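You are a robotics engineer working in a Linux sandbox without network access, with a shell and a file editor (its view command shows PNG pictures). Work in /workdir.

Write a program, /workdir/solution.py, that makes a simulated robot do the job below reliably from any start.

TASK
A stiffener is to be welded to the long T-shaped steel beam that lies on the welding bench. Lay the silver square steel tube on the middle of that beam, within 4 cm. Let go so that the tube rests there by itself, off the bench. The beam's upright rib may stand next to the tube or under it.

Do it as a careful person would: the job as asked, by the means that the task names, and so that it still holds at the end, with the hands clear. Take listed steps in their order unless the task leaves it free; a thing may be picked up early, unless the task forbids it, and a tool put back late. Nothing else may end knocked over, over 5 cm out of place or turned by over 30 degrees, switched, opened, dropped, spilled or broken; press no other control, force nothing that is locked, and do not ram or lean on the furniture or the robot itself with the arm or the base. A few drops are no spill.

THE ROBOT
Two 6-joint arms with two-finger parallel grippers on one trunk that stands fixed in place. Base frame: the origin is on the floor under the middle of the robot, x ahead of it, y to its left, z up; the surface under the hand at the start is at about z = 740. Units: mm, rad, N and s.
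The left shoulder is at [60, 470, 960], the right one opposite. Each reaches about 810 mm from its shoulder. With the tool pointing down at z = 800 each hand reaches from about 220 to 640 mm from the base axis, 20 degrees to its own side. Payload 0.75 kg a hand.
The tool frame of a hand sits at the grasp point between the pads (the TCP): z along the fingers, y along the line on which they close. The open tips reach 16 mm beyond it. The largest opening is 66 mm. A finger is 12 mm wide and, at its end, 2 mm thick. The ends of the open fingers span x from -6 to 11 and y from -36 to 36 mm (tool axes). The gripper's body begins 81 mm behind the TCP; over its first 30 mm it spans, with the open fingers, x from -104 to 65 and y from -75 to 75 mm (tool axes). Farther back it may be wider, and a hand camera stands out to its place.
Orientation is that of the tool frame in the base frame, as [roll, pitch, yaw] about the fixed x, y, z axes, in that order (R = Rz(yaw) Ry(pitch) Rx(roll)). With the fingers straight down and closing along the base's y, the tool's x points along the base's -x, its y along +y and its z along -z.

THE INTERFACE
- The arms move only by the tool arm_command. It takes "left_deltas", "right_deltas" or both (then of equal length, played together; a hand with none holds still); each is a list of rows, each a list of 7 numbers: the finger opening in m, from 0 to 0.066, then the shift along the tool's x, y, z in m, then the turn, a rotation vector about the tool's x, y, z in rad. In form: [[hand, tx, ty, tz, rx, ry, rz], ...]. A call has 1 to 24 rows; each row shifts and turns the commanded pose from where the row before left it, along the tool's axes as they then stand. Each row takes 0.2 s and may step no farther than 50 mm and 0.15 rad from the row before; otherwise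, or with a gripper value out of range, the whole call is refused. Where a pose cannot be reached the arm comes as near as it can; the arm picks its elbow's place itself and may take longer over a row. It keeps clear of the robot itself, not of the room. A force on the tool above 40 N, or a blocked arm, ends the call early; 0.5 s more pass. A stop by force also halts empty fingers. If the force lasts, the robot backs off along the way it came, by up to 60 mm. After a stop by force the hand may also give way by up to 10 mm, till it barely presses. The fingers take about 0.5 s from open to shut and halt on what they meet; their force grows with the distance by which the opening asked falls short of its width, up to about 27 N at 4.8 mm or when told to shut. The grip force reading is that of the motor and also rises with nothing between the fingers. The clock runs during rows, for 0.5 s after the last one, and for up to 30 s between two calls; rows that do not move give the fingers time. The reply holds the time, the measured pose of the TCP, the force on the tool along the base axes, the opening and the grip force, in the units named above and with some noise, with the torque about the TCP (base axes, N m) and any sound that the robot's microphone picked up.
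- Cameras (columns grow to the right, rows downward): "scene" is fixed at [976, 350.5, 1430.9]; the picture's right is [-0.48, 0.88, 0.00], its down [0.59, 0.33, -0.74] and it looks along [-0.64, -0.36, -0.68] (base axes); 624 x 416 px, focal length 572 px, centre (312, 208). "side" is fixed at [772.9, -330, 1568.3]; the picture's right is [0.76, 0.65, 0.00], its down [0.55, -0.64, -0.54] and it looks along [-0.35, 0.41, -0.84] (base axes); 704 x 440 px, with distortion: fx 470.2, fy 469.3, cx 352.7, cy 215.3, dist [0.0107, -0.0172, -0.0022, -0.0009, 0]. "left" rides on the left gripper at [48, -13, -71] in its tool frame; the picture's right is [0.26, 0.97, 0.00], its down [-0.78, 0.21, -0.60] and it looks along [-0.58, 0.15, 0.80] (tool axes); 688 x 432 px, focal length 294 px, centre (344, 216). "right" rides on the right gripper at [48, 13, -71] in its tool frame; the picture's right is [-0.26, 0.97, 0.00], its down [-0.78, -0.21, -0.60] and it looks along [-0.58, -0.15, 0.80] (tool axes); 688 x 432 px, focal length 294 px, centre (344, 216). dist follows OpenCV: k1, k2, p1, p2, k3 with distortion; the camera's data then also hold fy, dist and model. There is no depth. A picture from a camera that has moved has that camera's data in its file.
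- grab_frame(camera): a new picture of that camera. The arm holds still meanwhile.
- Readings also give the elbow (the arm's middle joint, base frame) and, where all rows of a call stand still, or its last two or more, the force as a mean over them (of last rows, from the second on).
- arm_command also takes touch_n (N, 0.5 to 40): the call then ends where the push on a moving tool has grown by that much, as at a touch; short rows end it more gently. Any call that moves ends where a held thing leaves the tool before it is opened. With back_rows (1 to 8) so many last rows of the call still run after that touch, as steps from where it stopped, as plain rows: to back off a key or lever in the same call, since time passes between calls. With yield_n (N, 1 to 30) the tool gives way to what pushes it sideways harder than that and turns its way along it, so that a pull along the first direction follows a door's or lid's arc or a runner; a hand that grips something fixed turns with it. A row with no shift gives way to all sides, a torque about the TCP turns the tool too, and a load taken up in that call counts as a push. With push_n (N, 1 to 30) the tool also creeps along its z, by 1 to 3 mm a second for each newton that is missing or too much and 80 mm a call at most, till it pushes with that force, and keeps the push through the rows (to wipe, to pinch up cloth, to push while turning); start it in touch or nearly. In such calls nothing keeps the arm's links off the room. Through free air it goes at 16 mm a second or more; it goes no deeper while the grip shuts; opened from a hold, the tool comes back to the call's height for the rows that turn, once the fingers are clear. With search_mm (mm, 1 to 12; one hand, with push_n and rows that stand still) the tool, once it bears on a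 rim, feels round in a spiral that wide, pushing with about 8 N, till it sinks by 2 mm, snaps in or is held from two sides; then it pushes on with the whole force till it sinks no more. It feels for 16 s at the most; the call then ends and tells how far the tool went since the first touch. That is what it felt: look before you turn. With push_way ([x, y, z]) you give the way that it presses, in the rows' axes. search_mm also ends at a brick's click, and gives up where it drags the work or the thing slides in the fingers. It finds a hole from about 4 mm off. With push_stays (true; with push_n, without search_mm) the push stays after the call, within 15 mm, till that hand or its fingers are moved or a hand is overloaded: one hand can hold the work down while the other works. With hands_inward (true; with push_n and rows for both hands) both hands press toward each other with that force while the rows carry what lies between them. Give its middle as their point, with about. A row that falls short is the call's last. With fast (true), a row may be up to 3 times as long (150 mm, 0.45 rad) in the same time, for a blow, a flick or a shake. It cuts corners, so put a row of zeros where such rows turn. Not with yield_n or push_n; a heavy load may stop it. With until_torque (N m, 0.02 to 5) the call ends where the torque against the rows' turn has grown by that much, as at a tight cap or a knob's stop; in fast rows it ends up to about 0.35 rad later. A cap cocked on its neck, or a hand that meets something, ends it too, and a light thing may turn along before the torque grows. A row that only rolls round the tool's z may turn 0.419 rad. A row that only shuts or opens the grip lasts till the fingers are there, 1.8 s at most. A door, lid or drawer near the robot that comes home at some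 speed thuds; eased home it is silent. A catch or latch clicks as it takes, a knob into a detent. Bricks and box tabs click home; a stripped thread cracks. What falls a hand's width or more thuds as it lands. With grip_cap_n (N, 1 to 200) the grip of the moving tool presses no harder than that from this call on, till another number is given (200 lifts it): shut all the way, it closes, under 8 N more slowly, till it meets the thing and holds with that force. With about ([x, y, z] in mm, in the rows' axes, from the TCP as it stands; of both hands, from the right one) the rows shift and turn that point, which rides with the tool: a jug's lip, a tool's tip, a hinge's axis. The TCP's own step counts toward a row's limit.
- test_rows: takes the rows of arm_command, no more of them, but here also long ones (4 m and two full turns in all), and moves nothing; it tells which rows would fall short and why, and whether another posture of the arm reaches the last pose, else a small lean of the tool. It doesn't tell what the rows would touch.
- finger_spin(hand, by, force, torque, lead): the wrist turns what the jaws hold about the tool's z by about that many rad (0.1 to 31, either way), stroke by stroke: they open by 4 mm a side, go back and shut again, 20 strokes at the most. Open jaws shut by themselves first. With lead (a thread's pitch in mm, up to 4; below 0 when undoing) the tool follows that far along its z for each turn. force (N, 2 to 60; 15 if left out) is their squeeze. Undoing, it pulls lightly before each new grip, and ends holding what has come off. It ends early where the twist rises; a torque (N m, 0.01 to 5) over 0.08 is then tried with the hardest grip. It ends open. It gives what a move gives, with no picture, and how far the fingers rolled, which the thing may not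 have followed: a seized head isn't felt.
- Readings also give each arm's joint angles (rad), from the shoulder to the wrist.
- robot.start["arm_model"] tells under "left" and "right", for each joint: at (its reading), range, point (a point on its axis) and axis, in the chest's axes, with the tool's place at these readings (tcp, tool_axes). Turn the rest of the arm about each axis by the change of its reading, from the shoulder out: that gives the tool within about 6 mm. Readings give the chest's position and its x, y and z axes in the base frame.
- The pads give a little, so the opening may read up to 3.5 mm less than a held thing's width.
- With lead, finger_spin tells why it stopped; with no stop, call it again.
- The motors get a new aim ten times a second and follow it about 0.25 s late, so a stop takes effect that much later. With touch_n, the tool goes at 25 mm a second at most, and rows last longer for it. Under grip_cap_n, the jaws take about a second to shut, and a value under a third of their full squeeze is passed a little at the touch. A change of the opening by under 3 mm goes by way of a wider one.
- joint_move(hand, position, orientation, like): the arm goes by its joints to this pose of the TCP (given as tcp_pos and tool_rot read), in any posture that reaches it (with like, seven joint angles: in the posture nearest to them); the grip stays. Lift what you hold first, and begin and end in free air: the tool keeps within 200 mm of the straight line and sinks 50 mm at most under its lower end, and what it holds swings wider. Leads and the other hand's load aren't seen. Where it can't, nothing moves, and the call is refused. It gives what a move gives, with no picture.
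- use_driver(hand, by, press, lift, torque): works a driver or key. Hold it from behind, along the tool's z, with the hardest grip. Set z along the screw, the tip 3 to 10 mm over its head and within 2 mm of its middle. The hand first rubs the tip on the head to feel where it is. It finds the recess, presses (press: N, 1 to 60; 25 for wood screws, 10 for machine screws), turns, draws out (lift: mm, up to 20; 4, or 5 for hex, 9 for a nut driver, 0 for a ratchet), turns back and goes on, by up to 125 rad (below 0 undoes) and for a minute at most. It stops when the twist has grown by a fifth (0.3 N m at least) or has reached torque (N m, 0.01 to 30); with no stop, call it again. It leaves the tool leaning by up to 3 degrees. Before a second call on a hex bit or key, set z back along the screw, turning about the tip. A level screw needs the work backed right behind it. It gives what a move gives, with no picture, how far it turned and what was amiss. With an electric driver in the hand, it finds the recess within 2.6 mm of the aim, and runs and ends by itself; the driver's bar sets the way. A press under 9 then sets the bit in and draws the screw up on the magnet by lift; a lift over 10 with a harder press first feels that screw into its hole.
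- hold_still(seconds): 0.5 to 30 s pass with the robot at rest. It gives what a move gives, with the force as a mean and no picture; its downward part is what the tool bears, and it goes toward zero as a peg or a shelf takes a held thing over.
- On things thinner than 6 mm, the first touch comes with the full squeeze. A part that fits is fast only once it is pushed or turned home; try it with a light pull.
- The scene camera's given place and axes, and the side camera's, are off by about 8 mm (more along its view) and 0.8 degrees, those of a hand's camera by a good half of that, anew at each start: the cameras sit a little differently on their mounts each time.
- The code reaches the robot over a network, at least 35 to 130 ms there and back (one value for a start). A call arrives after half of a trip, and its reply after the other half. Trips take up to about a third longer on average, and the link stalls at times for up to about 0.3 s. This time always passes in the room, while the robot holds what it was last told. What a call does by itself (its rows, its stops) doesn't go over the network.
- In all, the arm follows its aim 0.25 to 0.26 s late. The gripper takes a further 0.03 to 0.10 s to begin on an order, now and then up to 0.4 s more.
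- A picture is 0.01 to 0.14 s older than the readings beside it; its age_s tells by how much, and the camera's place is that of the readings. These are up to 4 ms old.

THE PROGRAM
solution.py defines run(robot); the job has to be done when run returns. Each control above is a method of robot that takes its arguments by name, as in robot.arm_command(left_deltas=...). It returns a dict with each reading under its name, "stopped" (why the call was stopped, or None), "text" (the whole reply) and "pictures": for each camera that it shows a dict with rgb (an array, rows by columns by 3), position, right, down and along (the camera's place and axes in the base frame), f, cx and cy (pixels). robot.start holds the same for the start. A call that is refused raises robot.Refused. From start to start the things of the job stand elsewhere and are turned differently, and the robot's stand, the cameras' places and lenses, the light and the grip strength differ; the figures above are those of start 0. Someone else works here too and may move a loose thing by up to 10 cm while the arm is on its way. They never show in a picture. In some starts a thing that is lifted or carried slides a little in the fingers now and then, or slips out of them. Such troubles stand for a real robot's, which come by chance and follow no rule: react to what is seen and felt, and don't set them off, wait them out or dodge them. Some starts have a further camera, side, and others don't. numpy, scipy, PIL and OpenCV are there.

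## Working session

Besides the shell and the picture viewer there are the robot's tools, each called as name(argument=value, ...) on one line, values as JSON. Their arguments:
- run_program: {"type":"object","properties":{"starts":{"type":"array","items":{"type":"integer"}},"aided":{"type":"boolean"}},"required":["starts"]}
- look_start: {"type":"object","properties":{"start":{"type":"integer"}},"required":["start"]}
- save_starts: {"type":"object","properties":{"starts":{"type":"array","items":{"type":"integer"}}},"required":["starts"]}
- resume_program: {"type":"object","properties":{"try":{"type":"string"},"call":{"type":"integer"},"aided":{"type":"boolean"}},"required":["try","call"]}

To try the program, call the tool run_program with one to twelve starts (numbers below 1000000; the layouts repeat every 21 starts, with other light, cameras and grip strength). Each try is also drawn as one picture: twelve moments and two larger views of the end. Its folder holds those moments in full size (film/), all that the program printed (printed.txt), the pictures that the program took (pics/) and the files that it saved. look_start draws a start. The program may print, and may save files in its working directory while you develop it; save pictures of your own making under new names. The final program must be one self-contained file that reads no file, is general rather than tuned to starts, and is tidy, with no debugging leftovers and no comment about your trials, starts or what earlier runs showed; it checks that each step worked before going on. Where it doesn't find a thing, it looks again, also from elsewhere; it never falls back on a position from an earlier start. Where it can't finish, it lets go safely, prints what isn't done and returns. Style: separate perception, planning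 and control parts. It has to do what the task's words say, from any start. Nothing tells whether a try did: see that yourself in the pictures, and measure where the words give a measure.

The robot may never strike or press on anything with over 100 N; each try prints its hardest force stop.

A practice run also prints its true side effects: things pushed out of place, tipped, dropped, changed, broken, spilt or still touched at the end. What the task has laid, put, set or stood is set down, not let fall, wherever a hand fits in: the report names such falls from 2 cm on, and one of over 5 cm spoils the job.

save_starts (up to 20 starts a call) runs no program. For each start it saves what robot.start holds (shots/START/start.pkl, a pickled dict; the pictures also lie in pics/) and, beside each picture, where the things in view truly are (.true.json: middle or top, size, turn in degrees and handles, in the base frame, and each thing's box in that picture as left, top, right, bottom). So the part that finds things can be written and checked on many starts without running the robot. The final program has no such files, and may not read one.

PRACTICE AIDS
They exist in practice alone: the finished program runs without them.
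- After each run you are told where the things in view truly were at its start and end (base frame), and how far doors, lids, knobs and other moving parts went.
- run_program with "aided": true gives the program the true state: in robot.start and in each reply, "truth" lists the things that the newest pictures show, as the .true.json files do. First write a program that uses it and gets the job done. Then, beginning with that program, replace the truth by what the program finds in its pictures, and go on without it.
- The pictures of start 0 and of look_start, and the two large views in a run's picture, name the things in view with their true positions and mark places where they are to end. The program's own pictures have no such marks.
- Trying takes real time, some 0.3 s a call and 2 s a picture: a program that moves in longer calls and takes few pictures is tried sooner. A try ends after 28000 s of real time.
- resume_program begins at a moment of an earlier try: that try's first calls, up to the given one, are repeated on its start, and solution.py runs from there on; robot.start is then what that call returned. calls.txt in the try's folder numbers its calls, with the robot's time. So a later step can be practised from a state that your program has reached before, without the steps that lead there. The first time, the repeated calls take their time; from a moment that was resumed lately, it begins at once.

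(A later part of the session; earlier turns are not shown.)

run_program(starts=[33,34,35,1,8,37], aided=true)

```text
start 33: the program ran to its end; ended at 112 s after 64 calls; force stops 0; side effects: none; picture: runs/012_start33/film.png
truly, at the start (base frame, mm): box tube middle [390.0, 150.0, 760.0], turned -70.0 degrees; tee beam middle [510.0, 50.0, 763.0], turned -90.0 degrees; gas nozzle middle [658.0, 331.0, 756.0], turned 50.0 degrees; welding torch middle [624.0, 495.0, 756.0], turned 50.0 degrees; torch trigger middle [626.0, 500.0, 756.0], turned to -0.0 degrees (shut 0.0, open 11.0); bright steel plate middle [650.0, 90.0, 743.0], turned -90.0 degrees; right bench drawer middle [402.0, 32.0, 638.0], slid to 0.0 (shut 0.0, open 360.0); chipping hammer middle [782.0, 305.0, 753.0], turned 88.0 degrees; dark steel plate middle [701.0, 90.0, 743.0], turned -90.0 degrees
truly, at the end (base frame, mm): box tube middle [491.0, 41.0, 766.0], turned -90.0 degrees; tee beam middle [514.0, 48.0, 763.0], turned -90.0 degrees; bright steel plate middle [650.0, 90.0, 743.0], turned -90.0 degrees; dark steel plate middle [701.0, 90.0, 743.0], turned -90.0 degrees; right bench drawer middle [402.0, 32.0, 638.0], slid to 0.0 (shut 0.0, open 360.0); chipping hammer middle [782.0, 305.0, 753.0], turned 88.0 degrees; wire brush middle [600.0, -179.0, 754.0], turned 94.0 degrees; welding torch middle [624.0, 495.0, 756.0], turned 50.0 degrees
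truly, parts that move: torch trigger turns from 0 (shut) to 11 (open) degrees: -0 at the start, -0 to -0 on the way, -0 at the end; right bench drawer slides from 0 (shut) to 360 (open) mm: 0 at the start, 0 to 0 on the way, 0 at the end
drop mode 0
Setback: the tube has slipped out of the fingers
Done: the tube rests on the flange, 23 mm beside the rib's middle and 3 mm along from the beam's middle.

start 34: the program ran to its end; ended at 86 s after 47 calls; force stops 0; side effects: none; picture: runs/012_start34/film.png
truly, at the start (base frame, mm): box tube middle [290.0, 100.0, 760.0], turned -70.0 degrees; tee beam middle [410.0, 0.0, 763.0], turned -90.0 degrees; wire brush middle [500.0, -229.0, 754.0], turned 94.0 degrees; bright steel plate middle [550.0, 40.0, 743.0], turned -90.0 degrees; gas nozzle middle [558.0, 281.0, 756.0], turned 50.0 degrees; dark steel plate middle [601.0, 40.0, 743.0], turned -90.0 degrees; torch trigger middle [526.0, 450.0, 756.0], turned to -0.0 degrees (shut 0.0, open 11.0); welding torch middle [524.0, 445.0, 756.0], turned 50.0 degrees
truly, at the end (base frame, mm): box tube middle [389.0, -8.0, 766.0], turned -90.0 degrees; tee beam middle [412.0, -1.0, 763.0], turned -90.0 degrees; bright steel plate middle [550.0, 40.0, 743.0], turned -90.0 degrees; gas nozzle middle [558.0, 281.0, 756.0], turned 50.0 degrees; dark steel plate middle [601.0, 40.0, 743.0], turned -90.0 degrees; chipping hammer middle [682.0, 255.0, 753.0], turned 88.0 degrees; wire brush middle [500.0, -229.0, 754.0], turned 94.0 degrees; torch trigger middle [526.0, 450.0, 756.0], turned to -0.0 degrees (shut 0.0, open 11.0); welding torch middle [524.0, 445.0, 756.0], turned 50.0 degrees
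truly, parts that move: torch trigger turns from 0 (shut) to 11 (open) degrees: -0 at the start, -0 to -0 on the way, -0 at the end
drop mode 2
Done: the tube rests on the flange, 21 mm beside the rib's middle and 3 mm along from the beam's middle.

start 35: the program ran to its end; ended at 95 s after 53 calls; force stops 0; side effects: none; picture: runs/012_start35/film.png
truly, at the start (base frame, mm): box tube middle [340.0, 100.0, 760.0], turned -70.0 degrees; tee beam middle [460.0, 0.0, 763.0], turned -90.0 degrees; gas nozzle middle [608.0, 281.0, 756.0], turned 50.0 degrees; torch trigger middle [576.0, 450.0, 756.0], turned to -0.0 degrees (shut 0.0, open 11.0); welding torch middle [574.0, 444.0, 756.0], turned 50.0 degrees; chipping hammer middle [732.0, 255.0, 753.0], turned 88.0 degrees; bright steel plate middle [600.0, 40.0, 743.0], turned -90.0 degrees; dark steel plate middle [651.0, 40.0, 743.0], turned -90.0 degrees; wire brush middle [550.0, -229.0, 754.0], turned 94.0 degrees
truly, at the end (base frame, mm): box tube middle [439.0, 1.0, 766.0], turned -90.0 degrees; tee beam middle [462.0, -1.0, 763.0], turned -90.0 degrees; bright steel plate middle [600.0, 40.0, 743.0], turned -90.0 degrees; gas nozzle middle [608.0, 281.0, 756.0], turned 50.0 degrees; dark steel plate middle [651.0, 40.0, 743.0], turned -90.0 degrees; chipping hammer middle [732.0, 255.0, 753.0], turned 88.0 degrees; torch trigger middle [576.0, 450.0, 756.0], turned to -0.0 degrees (shut 0.0, open 11.0); welding torch middle [574.0, 444.0, 756.0], turned 50.0 degrees; wire brush middle [550.0, -229.0, 754.0], turned 94.0 degrees
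truly, parts that move: torch trigger turns from 0 (shut) to 11 (open) degrees: -0 at the start, -0 to -0 on the way, -0 at the end; right bench drawer slides from 0 (shut) to 360 (open) mm: 0 at the start, 0 to 0 on the way, 0 at the end
drop mode 1
Done: the tube rests on the flange, 23 mm beside the rib's middle and 2 mm along from the beam's middle.

start 1: the program ran to its end; ended at 107 s after 62 calls; force stops 0; side effects: none; picture: runs/012_start1/film.png
truly, at the start (base frame, mm): box tube middle [290.0, 100.0, 760.0], turned -70.0 degrees; tee beam middle [410.0, 0.0, 763.0], turned -90.0 degrees; wire brush middle [500.0, -229.0, 754.0], turned 94.0 degrees; bright steel plate middle [550.0, 40.0, 743.0], turned -90.0 degrees; gas nozzle middle [558.0, 281.0, 756.0], turned 50.0 degrees; dark steel plate middle [601.0, 40.0, 743.0], turned -90.0 degrees; thick steel plate middle [650.0, -260.0, 745.0], turned -93.0 degrees; torch trigger middle [526.0, 450.0, 756.0], turned to -0.0 degrees (shut 0.0, open 11.0); welding torch middle [524.0, 445.0, 756.0], turned 50.0 degrees; chipping hammer middle [682.0, 255.0, 753.0], turned 88.0 degrees
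truly, at the end (base frame, mm): box tube middle [389.0, -10.0, 766.0], turned -90.0 degrees; tee beam middle [412.0, -1.0, 763.0], turned -90.0 degrees; bright steel plate middle [550.0, 40.0, 743.0], turned -90.0 degrees; gas nozzle middle [558.0, 281.0, 756.0], turned 50.0 degrees; dark steel plate middle [601.0, 40.0, 743.0], turned -90.0 degrees; chipping hammer middle [682.0, 255.0, 753.0], turned 88.0 degrees; wire brush middle [500.0, -229.0, 754.0], turned 94.0 degrees; torch trigger middle [526.0, 450.0, 756.0], turned to -0.0 degrees (shut 0.0, open 11.0); welding torch middle [524.0, 445.0, 756.0], turned 50.0 degrees
truly, parts that move: torch trigger turns from 0 (shut) to 11 (open) degrees: -0 at the start, -0 to -0 on the way, -0 at the end
drop mode 3
Setback: the tube has slipped out of the fingers
Done: the tube rests on the flange, 21 mm beside the rib's middle and 9 mm along from the beam's middle.

start 8: the program ran to its end; ended at 107 s after 65 calls; force stops 0; side effects: none; picture: runs/012_start8/film.png
truly, at the start (base frame, mm): box tube middle [290.0, 50.0, 760.0], turned -70.0 degrees; tee beam middle [410.0, -50.0, 763.0], turned -90.0 degrees; wire brush middle [500.0, -279.0, 754.0], turned 94.0 degrees; gas nozzle middle [558.0, 231.0, 756.0], turned 50.0 degrees; bright steel plate middle [550.0, -10.0, 743.0], turned -90.0 degrees; thick steel plate middle [650.0, -310.0, 745.0], turned -93.0 degrees; torch trigger middle [526.0, 400.0, 756.0], turned to -0.0 degrees (shut 0.0, open 11.0); dark steel plate middle [601.0, -10.0, 743.0], turned -90.0 degrees; welding torch middle [524.0, 395.0, 756.0], turned 50.0 degrees; chipping hammer middle [682.0, 205.0, 753.0], turned 88.0 degrees
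truly, at the end (base frame, mm): box tube middle [387.0, -46.0, 766.0], turned -90.0 degrees; tee beam middle [410.0, -50.0, 763.0], turned -90.0 degrees; wire brush middle [500.0, -279.0, 754.0], turned 94.0 degrees; bright steel plate middle [550.0, -10.0, 743.0], turned -90.0 degrees; dark steel plate middle [601.0, -10.0, 743.0], turned -90.0 degrees; thick steel plate middle [650.0, -310.0, 745.0], turned -93.0 degrees; welding torch middle [524.0, 395.0, 756.0], turned 50.0 degrees; torch trigger middle [526.0, 400.0, 756.0], turned to -0.0 degrees (shut 0.0, open 11.0); gas nozzle middle [558.0, 231.0, 756.0], turned 50.0 degrees
truly, parts that move: torch trigger turns from 0 (shut) to 11 (open) degrees: -0 at the start, -0 to -0 on the way, -0 at the end
drop mode 3
Setback: the tube has slipped out of the fingers
Done: the tube rests on the flange, 20 mm beside the rib's middle and 3 mm along from the beam's middle.

start 37: the program ran to its end; ended at 110 s after 63 calls; force stops 0; side effects: none; picture: runs/012_start37/film.png
truly, at the start (base frame, mm): box tube middle [290.0, 50.0, 760.0], turned -70.0 degrees; tee beam middle [410.0, -50.0, 763.0], turned -90.0 degrees; wire brush middle [500.0, -279.0, 754.0], turned 94.0 degrees; gas nozzle middle [558.0, 231.0, 756.0], turned 50.0 degrees; bright steel plate middle [550.0, -10.0, 743.0], turned -90.0 degrees; dark steel plate middle [601.0, -10.0, 743.0], turned -90.0 degrees; welding torch middle [524.0, 395.0, 756.0], turned 50.0 degrees
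truly, at the end (base frame, mm): box tube middle [389.0, -45.0, 766.0], turned -90.0 degrees; tee beam middle [412.0, -49.0, 763.0], turned -90.0 degrees; wire brush middle [500.0, -279.0, 754.0], turned 94.0 degrees; bright steel plate middle [550.0, -10.0, 743.0], turned -90.0 degrees; dark steel plate middle [601.0, -10.0, 743.0], turned -90.0 degrees; thick steel plate middle [650.0, -310.0, 745.0], turned -93.0 degrees; welding torch middle [524.0, 395.0, 756.0], turned 50.0 degrees; torch trigger middle [526.0, 400.0, 756.0], turned to -0.0 degrees (shut 0.0, open 11.0); gas nozzle middle [558.0, 231.0, 756.0], turned 50.0 degrees
truly, parts that move: torch trigger turns from 0 (shut) to 11 (open) degrees: -0 at the start, -0 to -0 on the way, -0 at the end
drop mode 2
Setback: the tube has slipped out of the fingers
Done: the tube rests on the flange, 23 mm beside the rib's middle and 1 mm along from the beam's middle.
```

```bash
cd /workdir && cat mk.sh && cat devwrap.py && ls && wc -l main.py && sed -n 1,420p main.py
```

```text
#!/bin/bash
# mk.sh dev [extra]: solution.py = main.py + logging wrapper ; mk.sh final: solution.py = main.py
cd /workdir; if [ "$1" = final ]; then cp main.py solution.py; else cat main.py devwrap.py $2 > solution.py; fi; python -c "import ast;ast.parse(open('solution.py').read())"


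# ---- dev wrapper
import pickle as _pk, builtins as _b, time as _t
np.set_printoptions(suppress=True,precision=1,linewidth=220)
_F=open('out.txt','w');_LOG=[];_T={}
def dbg(*a): _b.print(*a,file=_F,flush=True)
def print(*a): dbg('PRINT',*a);_b.print(*a)
_J=[None]
def _truth():
    if 'box tube' not in _T: return ''
    t,b=_T['box tube'],_T['tee beam'];return f"T {t['centre']} {t['yaw']} {t['tilt']} B {b['centre'][:2]} {b['yaw']}".replace('.0','')
_send=Arm._send
def _s(self,steps):
    r=self.robot
    _send(self,steps)
    if self.stopped: dbg('   STOP',self.stopped)
Arm._send=_s
_rd=Arm._read
def _r(self,reply):
    _rd(self,reply);self.reply=reply
    for t in reply.get('truth',[]): _T[t['name']]=t
Arm._read=_r
_mv=Arm.move
def _m(self,*p,**k):
    miss=_mv(self,*p,**k);f=sys._getframe(1);n=[]
    while f and f.f_code.co_name!='work' and len(n)<4: n.append(f.f_code.co_name);f=f.f_back
    dbg(f"  {self.reply['time']:5.1f} {self.hand[0]} {'<'.join(x for x in n if x not in('move','go')):28s}",p[-1].p,'miss',miss,'F',np.round(self.reply[self.hand+'_ft_force']),'w',self.opening,_truth());return miss
Arm.move=_m
_so=Arm.set_opening
def _o(self,o):
    w=_so(self,o);dbg(f"  {self.reply['time']:5.1f} opening {o:.0f} -> {w}");return w
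Arm.set_opening=_o
import sys
_ft=Scene._fit;_M=[]
def _f(self,picture,shapes,extra=0.0):
    fit,seen=_ft(self,picture,shapes,extra);_M.append(f"{fit.merit:.1f}["+' '.join(f"{s.name[0]}{fit.support[fit.numbers//100==i].mean() if (fit.numbers//100==i).any() else 0:.2f}/{(fit.numbers//100==i).sum()}" for i,s in enumerate(shapes))+']');return fit,seen
Scene._fit=_f
def _lay(self):
    if len(self.known)<2: return ''
    L=Layout(self.pose(TUBE),self.pose(BEAM),np.array([60,470,960.]));return f'along {L.along:.1f} out {L.out:.1f} skew {L.skew/DEG:.1f} z {L.tube.p[2]:.1f}'+(f' grip {self.grip().inverse().p} {self.grip().six()[4]/DEG:.1f}' if self.holder else '')
_tr=Scene.track
def _k(self,picture,*a,**k):
    _M.clear();r=_tr(self,picture,*a,**k);dbg('   track',picture.name,r,*_M,_lay(self));return r
Scene.track=_k
_fm=Scene.find_missing
def _g(self,pictures):
    _M.clear();r=_fm(self,pictures);dbg('   find',[p.name for p in pictures],r,*_M,_lay(self));return r
Scene.find_missing=_g
_ch=choose_hand
def choose_hand(*a):
    r=_ch(*a);dbg('   hand',r and (r[0],round(r[1]/DEG)));return r
aided.py
along.py
ctl.py
devwrap.py
est.py
fingers.py
fingers2.py
kin.py
lib.py
main.py
main_v1.py
main_v2.py
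main_v3.py
mk.sh
mont.py
pics
replay.py
runs
shots
solution.py
start0
t1.py
t2.py
vis.py
x_drop.py
x_shift.py
1243 main.py
"""Lays the square steel tube on the middle of the T-beam's flange, against the rib.

Perception fits edge models of the two parts to the pictures and estimates the errors of the cameras and of
the hands along with them. Planning turns the parts' poses into tool poses. Control moves the soft arms and
checks each step. Units are mm and rad.
"""
import contextlib
import copy

import cv2
import numpy as np
from scipy.ndimage import gaussian_filter, map_coordinates
from scipy.spatial.transform import Rotation

BENCH_Z = 740.0
TUBE_LENGTH, TUBE_SIDE, TUBE_CORNER = 220.0, 40.0, 4.0
BEAM_LENGTH, BEAM_WIDTH, BEAM_HEIGHT, PLATE = 700.0, 80.0, 46.0, 6.0
HANDS = ("left", "right")
UP = np.array([0.0, 0.0, 1.0])
DEG = np.pi / 180


# ------------------------------------------------------------------ geometry

def turn(rotvec):
    return Rotation.from_rotvec(rotvec).as_matrix()


def rotvec_of(matrix):
    return Rotation.from_matrix(matrix).as_rotvec()


def from_rpy(rpy):
    return Rotation.from_euler("xyz", rpy).as_matrix()


def unit(v):
    return v / np.maximum(np.linalg.norm(v, axis=-1, keepdims=True), 1e-9)


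class Pose:
    """A frame: origin p and axes R (columns)."""

    def __init__(self, p, R):
        self.p, self.R = np.asarray(p, float), R

    @staticmethod
    def of(six):
        return Pose(six[:3], from_rpy(six[3:]))

    def six(self):
        return np.r_[self.p, Rotation.from_matrix(self.R).as_euler("xyz")]

    def __matmul__(self, other):
        return Pose(self.p + self.R @ other.p, self.R @ other.R)

    def inverse(self):
        return Pose(-self.R.T @ self.p, self.R.T)

    def __call__(self, points):
        return points @ self.R.T + self.p

    def shifted(self, offset):
        return Pose(self.p + offset, self.R)


def level(point, way):
    """Frame at point with x along the horizontal part of way and z up."""
    x = unit(np.asarray(way, float) * [1, 1, 0])
    return Pose(point, np.column_stack([x, np.cross(UP, x), UP]))


# ------------------------------------------------------------------ perception

class Picture:
    """One camera picture, reduced to sub-pixel edge points that can be looked up by direction."""

    BINS = 16

    def __init__(self, name, data):
        self.name = name
        axes = np.column_stack([data["right"], data["down"], data["along"]])
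        self.pose = Pose(data["position"], Rotation.from_matrix(axes).as_matrix())
        self.focal = np.array([data["f"], data.get("fy", data["f"])])
        self.centre = np.array([data["cx"], data["cy"]]) - 0.5
        rgb = np.ascontiguousarray(data["rgb"])
        if data.get("dist") is not None:
            lens = np.diag([*self.focal, 1.0])
            lens[:2, 2] = self.centre
            rgb = cv2.undistort(rgb, lens, np.asarray(data["dist"], float))
        self.rgb = rgb
        self.grey = cv2.cvtColor(rgb, cv2.COLOR_RGB2GRAY)
        self.size = np.array(self.grey.shape[::-1])
        self.clear = self._clear_of_robot()
        self._index_edges(*self._find_edges())

    def _clear_of_robot(self):
        """The robot is far darker than the bench and the steel."""
        smooth = cv2.GaussianBlur(self.grey, (0, 0), 1.0)
        dark = (smooth < 0.42 * np.percentile(smooth, 80)).astype(np.uint8)
        dark = cv2.morphologyEx(dark, cv2.MORPH_OPEN, np.ones((5, 5), np.uint8))
        count, labels, stats, _ = cv2.connectedComponentsWithStats(dark)
        large = stats[:, cv2.CC_STAT_AREA] > 2500
        large[0] = False
        return cv2.dilate(large[labels].astype(np.uint8), np.ones((5, 5), np.uint8)) == 0

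    def _find_edges(self):
        rgb = self.rgb.astype(np.float32)
        layers = [rgb.mean(axis=2), 0.7 * (rgb[..., 0] - rgb[..., 2])]
        x, y = np.meshgrid(np.arange(-7, 8.0), np.arange(-7, 8.0))
        responses = []
        for angle in np.arange(self.BINS) * np.pi / self.BINS:
            across = x * np.cos(angle) + y * np.sin(angle)
            along = y * np.cos(angle) - x * np.sin(angle)
            kernel = across * np.exp(-0.5 * ((across / 0.85) ** 2 + (along / 2.8) ** 2))
            kernel /= (kernel * across).sum()
            responses.append(np.hypot(*[cv2.filter2D(layer, -1, kernel) for layer in layers]))
        responses = np.array(responses)
        bins, size = responses.argmax(axis=0), responses.max(axis=0)
        noise = max(np.median(size), 0.45)
        rows, cols = np.nonzero(size > 2.2 * noise)
        bins, peak = bins[rows, cols], size[rows, cols]
        normal = np.column_stack([np.cos(bins * np.pi / self.BINS), np.sin(bins * np.pi / self.BINS)])
        before, after = [map_coordinates(responses, [bins, rows + s * normal[:, 1], cols + s * normal[:, 0]],
                                         order=1, mode="nearest") for s in (-1, 1)]
        local = np.hypot(*[sum(gaussian_filter(layer, 0.85, order=order)[rows, cols] * normal[:, axis]
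                               for axis, order in enumerate([(0, 1), (1, 0)])) for layer in layers])
        straight = (local > 0.6 * peak) & (local < 1.5 * peak)
        ridge = (peak > before) & (peak >= after) & straight
        offset = 0.5 * (before - after) / np.minimum(before + after - 2 * peak, -1e-6)
        points = np.column_stack([cols, rows]) + normal * offset[:, None]
        return rows[ridge], cols[ridge], bins[ridge], points[ridge], (peak / (peak + 3 * noise))[ridge]

    def _index_edges(self, rows, cols, bins, points, strength):
        self.edges = rows, cols, bins, points, strength
        self.edge_points = np.vstack([points, [-1e4, -1e4]]).astype(np.float32)
        self.edge_strength = np.append(strength, 0).astype(np.float32)
        self.nearest = np.full((self.BINS, *self.grey.shape), -1, np.int32)
        for k in range(self.BINS):
            chosen = np.nonzero((bins - k + 1) % self.BINS <= 2)[0]
            if len(chosen):
                blank = np.ones(self.grey.shape, np.uint8)
                blank[rows[chosen], cols[chosen]] = 0
                _, labels = cv2.distanceTransformWithLabels(blank, cv2.DIST_L2, 5, labelType=cv2.DIST_LABEL_PIXEL)
                self.nearest[k] = chosen[labels - 1]

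    def robot_outline(self):
        """The same picture with only the edges where the dark robot borders on something lighter."""
        outline = copy.copy(self)
        blocked = (~self.clear).astype(np.uint8)
        border = (blocked > 0) & (cv2.erode(blocked, np.ones((9, 9), np.uint8)) == 0)
        keep = border[self.edges[0], self.edges[1]]
        outline._index_edges(*[values[keep] for values in self.edges])
        outline.clear = np.ones_like(self.clear)
        return outline

    def masked(self, pixels, radius):
        """The same picture with the surroundings of these pixels left out."""
        marks = np.zeros(self.grey.shape, np.uint8)
        marks[self._index(pixels)] = 1
        other = copy.copy(self)
        other.clear = self.clear & (cv2.dilate(marks, np.ones((2 * radius + 1,) * 2, np.uint8)) == 0)
        return other

    def coloured(self, pixels):
        rgb = self.rgb[self._index(pixels)].astype(float)
        return np.ptp(rgb, axis=-1) > 0.42 * rgb.max(axis=-1) + 5

    def project(self, points):
        """Pixels of points given in the camera's frame."""
        return points[..., :2] / np.maximum(points[..., 2:], 1.0) * self.focal + self.centre

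    def rays(self, pixels):
        """Lines of sight through pixels, in the camera's frame."""
        flat = (pixels - self.centre) / self.focal
        return np.concatenate([flat, np.ones_like(flat[..., :1])], axis=-1)

    def _index(self, pixels):
        index = np.clip(np.rint(pixels), 0, self.size - 1).astype(np.int32)
        return index[..., 1], index[..., 0]

    def inside(self, pixels):
        return ((pixels > 3) & (pixels < self.size - 4)).all(axis=-1)

    def shows(self, pixels):
        return self.inside(pixels) & self.clear[self._index(pixels)]

    def match(self, pixels, normals):
        """Offset along the normal to the nearest edge of like direction, its distance and its strength."""
        bins = np.rint(np.arctan2(normals[..., 1], normals[..., 0]) * self.BINS / np.pi).astype(int) % self.BINS
        index = self.nearest[(bins, *self._index(pixels))]
        delta = self.edge_points[index] - pixels
        across = delta[..., 0] * normals[..., 0] + delta[..., 1] * normals[..., 1]
        along = delta[..., 0] * normals[..., 1] - delta[..., 1] * normals[..., 0]
        return across, np.hypot(across, np.maximum(np.abs(along) - 1, 0)), self.edge_strength[index]


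class Shape:
    """A part as straight edges (for matching) and boxes (for hiding), in its own frame: x along, z up."""

    boxes = ()

    def edges(self, eye):
        """List of (start, end, weight) as seen from eye."""
        raise NotImplementedError

    def hides(self, points, eye):
        hidden = np.zeros(len(points), bool)
        way = eye - points
        way = np.where(np.abs(way) < 1e-6, 1e-6, way)
        for low, high in self.boxes:
            a, b = (np.asarray(low) - points) / way, (np.asarray(high) - points) / way
            enter, leave = np.minimum(a, b).max(axis=1), np.maximum(a, b).min(axis=1)
            hidden |= (enter < leave) & (leave > 0) & (enter < 1)
        return hidden

    def outline(self, eye, spacing):
        """Visible points on the edges, with their directions, weights and edge numbers."""
        parts = []
        for number, (start, end, weight) in enumerate(self.edges(eye)):
            start, way = np.asarray(start, float), np.subtract(end, start)
            count = max(2, int(np.linalg.norm(way) / spacing))
            share = (np.arange(count)[:, None] + 0.5) / count
            parts.append(np.hstack([start + share * way, np.tile([*unit(way), weight, number], (count, 1))]))
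        table = np.vstack(parts)
        table = table[~self.hides(table[:, :3], eye)]
        return table[:, :3], table[:, 3:6], table[:, 6], table[:, 7].astype(int)


class Tube(Shape):
    name = "tube"
    length, width, rest_z = TUBE_LENGTH, TUBE_SIDE, BENCH_Z + TUBE_SIDE / 2
    boxes = [(-half, half) for half in np.array([TUBE_LENGTH, TUBE_SIDE, TUBE_SIDE]) / 2
             - [[0.3, 0.5, TUBE_CORNER], [0.3, TUBE_CORNER, 0.5]]]

    def edges(self, eye):
        x, h = TUBE_LENGTH / 2, TUBE_SIDE / 2
        flat = h - TUBE_CORNER
        edges = []
        for sy, sz in ((1, 1), (1, -1), (-1, 1), (-1, -1)):
            corner, outward = np.array([sy, sz]) * flat, unit(np.array([sy, sz], float))
            faces_seen = int(eye[1] * sy > h) + int(eye[2] * sz > h)
            if faces_seen == 1:
                sight = unit(corner - eye[1:])
                rim = np.array([sight[1], -sight[0]])
                outward = rim * np.sign(rim @ outward)
            if faces_seen:
                y, z = corner + TUBE_CORNER * outward
                edges.append(((-x, y, z), (x, y, z), 1.0 if faces_seen == 1 else 0.6))
        for end in (-x, x):
            for s in (-h, h):
                edges.append(((end, -flat, s), (end, flat, s), 2.0))
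                edges.append(((end, s, -flat), (end, s, flat), 2.0))
        return edges


class Beam(Shape):
    name = "beam"
    length, width, rest_z = BEAM_LENGTH, BEAM_WIDTH, BENCH_Z
    boxes = [((-BEAM_LENGTH / 2 + 0.2, -w / 2 + 0.2, 0.2), (BEAM_LENGTH / 2 - 0.2, w / 2 - 0.2, h - 0.2))
             for w, h in ((BEAM_WIDTH, PLATE), (PLATE, BEAM_HEIGHT))]

    def edges(self, eye):
        x, w, r = BEAM_LENGTH / 2, BEAM_WIDTH / 2, PLATE / 2
        section = [(-w, 0), (-w, PLATE), (-r, PLATE), (-r, BEAM_HEIGHT),
                   (r, BEAM_HEIGHT), (r, PLATE), (w, PLATE), (w, 0)]
        edges = [((-x, y, z), (x, y, z), 1.0) for y, z in section if z > 0 or eye[1] * np.sign(y) > 2 * w]
        for end in (-x, x):
            for i in (1, 2, 4, 5):
                edges.append(((end, *section[i]), (end, *section[i + 1]), 2.0))
        return edges


TUBE, BEAM = Tube(), Beam()


def sample_outline(picture, camera, shape, pose, blockers=(), pixel_step=6.0):
    """Outline points of a part that the picture shows, evenly spread in pixels."""
    points, ways, weights, numbers = shape.outline(pose.inverse()(camera.p), 1.0)
    to_camera = camera.inverse() @ pose
    pixels = picture.project(to_camera(points))
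    tangents = picture.project(to_camera(points + ways)) - pixels
    keep = (to_camera(points)[:, 2] > 15) & picture.shows(pixels)
    for other, other_pose in blockers:
        back = other_pose.inverse()
        keep &= ~other.hides(back(pose(points)), back(camera.p))
    travelled = np.cumsum(np.linalg.norm(tangents, axis=1) * weights * keep) // pixel_step
    keep &= np.diff(travelled, prepend=0) > 0
    return points[keep], unit(tangents[keep] @ [[0, 1], [-1, 0]]), numbers[keep]


def closeness(distance, strength, width):
    return strength * np.exp(-0.5 * (distance / width) ** 2)


class EdgeFit:
    """Best explanation of a picture's edges by a model with a Gaussian prior on its state.

    model(state) gives (locate, normals, edge numbers, pixels per mm); locate(state) gives pixels.
    """

    UNMATCHED = 0.3
    EVIDENCE = 0.35

    def __init__(self, picture, model, mean, cov, tries=3000):
        self.picture, self.model, self.prior = picture, model, mean
        self.random = np.random.default_rng(0)
        values, vectors = np.linalg.eigh(cov)
        self.root = (vectors * np.sqrt(np.maximum(values, 0)))[:, values > 1e-12]
        size = self.root.shape[1]
        self._linearise(np.zeros(size))
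        guesses = self.random.normal(size=(tries, size)) * self.random.uniform(0.3, 1.4, (tries, 1))
        spread = np.median(np.linalg.norm(self.normal_jacobian, axis=1)) if len(self.pixels) else 1.0
        width = float(np.clip(spread / 4, 2.0, 7.0))
        guesses = guesses[np.argsort(-self._merit(guesses, width))[:tries // 25]]
        guesses = self._settle(guesses, np.geomspace(1.5 * width, 1.5, 7))
        best = max((self._polish(z) for z in self._distinct(guesses, 3)), key=lambda pair: pair[0])[1]
        self.merit, best = self._polish(best)
        self._linearise(best)
        self.mean = self.prior + self.root @ best
        self.cov = self.root @ np.linalg.inv(self._system(best[None], 1.5)[0][0]) @ self.root.T
        self.surprise = float(best @ best)
        _, distance, strength = picture.match(self.pixels, self.normals)
        self.support = closeness(distance, strength, self.tolerance)

    def _linearise(self, z):
        state = self.prior + self.root @ z
        locate, self.normals, self.numbers, scale = self.model(state)
        self.origin, self.pixels = z, locate(state)
        self.jacobian = np.stack([(locate(state + 1e-3 * way) - self.pixels) / 1e-3 for way in self.root.T], axis=-1)
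        self.normal_jacobian = np.einsum("ni,nid->nd", self.normals, self.jacobian)
        _, edge, count = np.unique(self.numbers, return_inverse=True, return_counts=True)
        self.tolerance = np.hypot(1.0, 0.5 * scale)
        self.information = 1 / (np.hypot(0.5, 0.4 * scale) ** 2 * np.maximum(count[edge] / 2, 2))

    def _pixels(self, zs):
        moved = (zs - self.origin) @ self.jacobian.reshape(-1, len(self.origin)).T
        return (self.pixels + moved.reshape(len(zs), -1, 2)).astype(np.float32)

    def _merit(self, zs, width=0.0):
        pixels = self._pixels(zs)
        _, distance, strength = self.picture.match(pixels, self.normals)
        gain = closeness(distance, strength, np.maximum(width, self.tolerance)) - self.UNMATCHED
        return self.EVIDENCE * (gain * self.picture.shows(pixels)).sum(axis=1) - 0.5 * (zs ** 2).sum(axis=1)

    def _system(self, zs, width):
        pixels = self._pixels(zs)
        across, distance, strength = self.picture.match(pixels, self.normals)
        weight = closeness(distance, strength, np.maximum(width, 1.3 * self.tolerance))
        weight = weight * self.picture.shows(pixels) * self.information
        weighted = self.normal_jacobian.T * weight[:, None, :]
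        return weighted @ self.normal_jacobian + np.eye(zs.shape[1]), (weighted @ across[..., None])[..., 0] - zs

    def _settle(self, zs, widths):
        for width in widths:
            matrix, gradient = self._system(zs, width)
            zs = zs + np.linalg.solve(matrix, gradient[..., None])[..., 0]
        return zs[np.argsort(-self._merit(zs))]

    def _distinct(self, zs, count):
        chosen = []
        for z in zs:
            if len(chosen) < count and all(np.abs(self.normal_jacobian @ (z - c)).max(initial=0) > 5 for c in chosen):
                chosen.append(z)
        return chosen

    def _polish(self, z):
        """Shakes a solution by a few pixels, so that it can leave a neighbouring parallel edge."""
        self._linearise(z)
        stiffness = self.normal_jacobian.T @ self.normal_jacobian / max(len(self.pixels), 1) / 2.0 ** 2
        shake = np.linalg.cholesky(np.linalg.inv(stiffness + np.eye(len(z))))
        zs = z + (self.random.normal(size=(50, len(z))) * np.linspace(0, 1.3, 50)[:, None]) @ shake.T
        z = self._settle(zs, (3.0, 2.5, 2.0, 1.5, 1.5, 1.5))[0]
        return float(self._merit(z[None])[0]), z


FINGER_OUTLINES = np.array([[(14.4, -8.3, -10), (8, 0, 16), (-2.4, 0, 16), (-5.3, 0, -10)],
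                            [(14.2, 8.2, -10), (8, 0, 16), (-2.4, 0, 16), (-7.6, 0, -10)]])


def calibrate_mount(picture, mount, opening):
    """Corrects a hand camera's pose in the tool frame by the outline of the two fingers."""
    corners = FINGER_OUTLINES + np.array([[[0, -opening / 2, 0]], [[0, opening / 2, 0]]])
    corners = corners * [1, -np.sign(mount.p[1]), 1]
    starts, ways = corners[:, :3].reshape(-1, 3), np.diff(corners, axis=1).reshape(-1, 3)
    shares = np.linspace(0.12, 0.88, 14)[:, None]
    points = (starts[:, None] + shares * ways[:, None]).reshape(-1, 3)
    numbers = np.repeat(np.arange(len(starts)), len(shares))
    silhouette = picture.robot_outline()

    def corrected(state):
        return Pose(mount.p + state[:3], mount.R @ turn(state[3:]))

    def locate(state, where=points):
        return picture.project(corrected(state).inverse()(where))

    def model(state):
        tangents = locate(state, points + unit(ways)[numbers]) - locate(state)
        return locate, unit(tangents @ [[0, 1], [-1, 0]]), numbers, np.zeros(len(points))

    fit = EdgeFit(silhouette, model, np.zeros(6), np.diag([4.0] * 3 + [0.4 * DEG] * 3) ** 2)
    return (corrected(fit.mean), fit.support.mean())


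def propose(picture, camera, shape, count):
    """Poses on the bench at which a part would explain long straight edges of the picture, best first."""
    found = cv2.createLineSegmentDetector(cv2.LSD_REFINE_STD, 0.8, 0.6, 1.0).detect(picture.grey)[0]
    segments = np.zeros((0, 2, 2)) if found is None else found.reshape(-1, 2, 2).astype(float)
    lengths = np.linalg.norm(segments[:, 1] - segments[:, 0], axis=1)
    eye, back = camera.p, camera.inverse()
    anchors = ([(y, z) for y in (-19, 19) for z in (-19, 19)] if shape is TUBE
               else [(-40, PLATE), (40, PLATE), (0, BEAM_HEIGHT)])
    scored, used = [], 0
    for segment in segments[np.argsort(-lengths)][:int((lengths > 14).sum())]:
        rays = picture.rays(segment) @ camera.R.T
        if used >= 120 or rays[:, 2].max() > -0.1:
            continue
        for number, (y, z) in enumerate(anchors):
            ends = eye + rays * ((shape.rest_z + z - eye[2]) / rays[:, 2:])
            span, middle = np.linalg.norm(ends[1] - ends[0]), ends.mean(axis=0)
```

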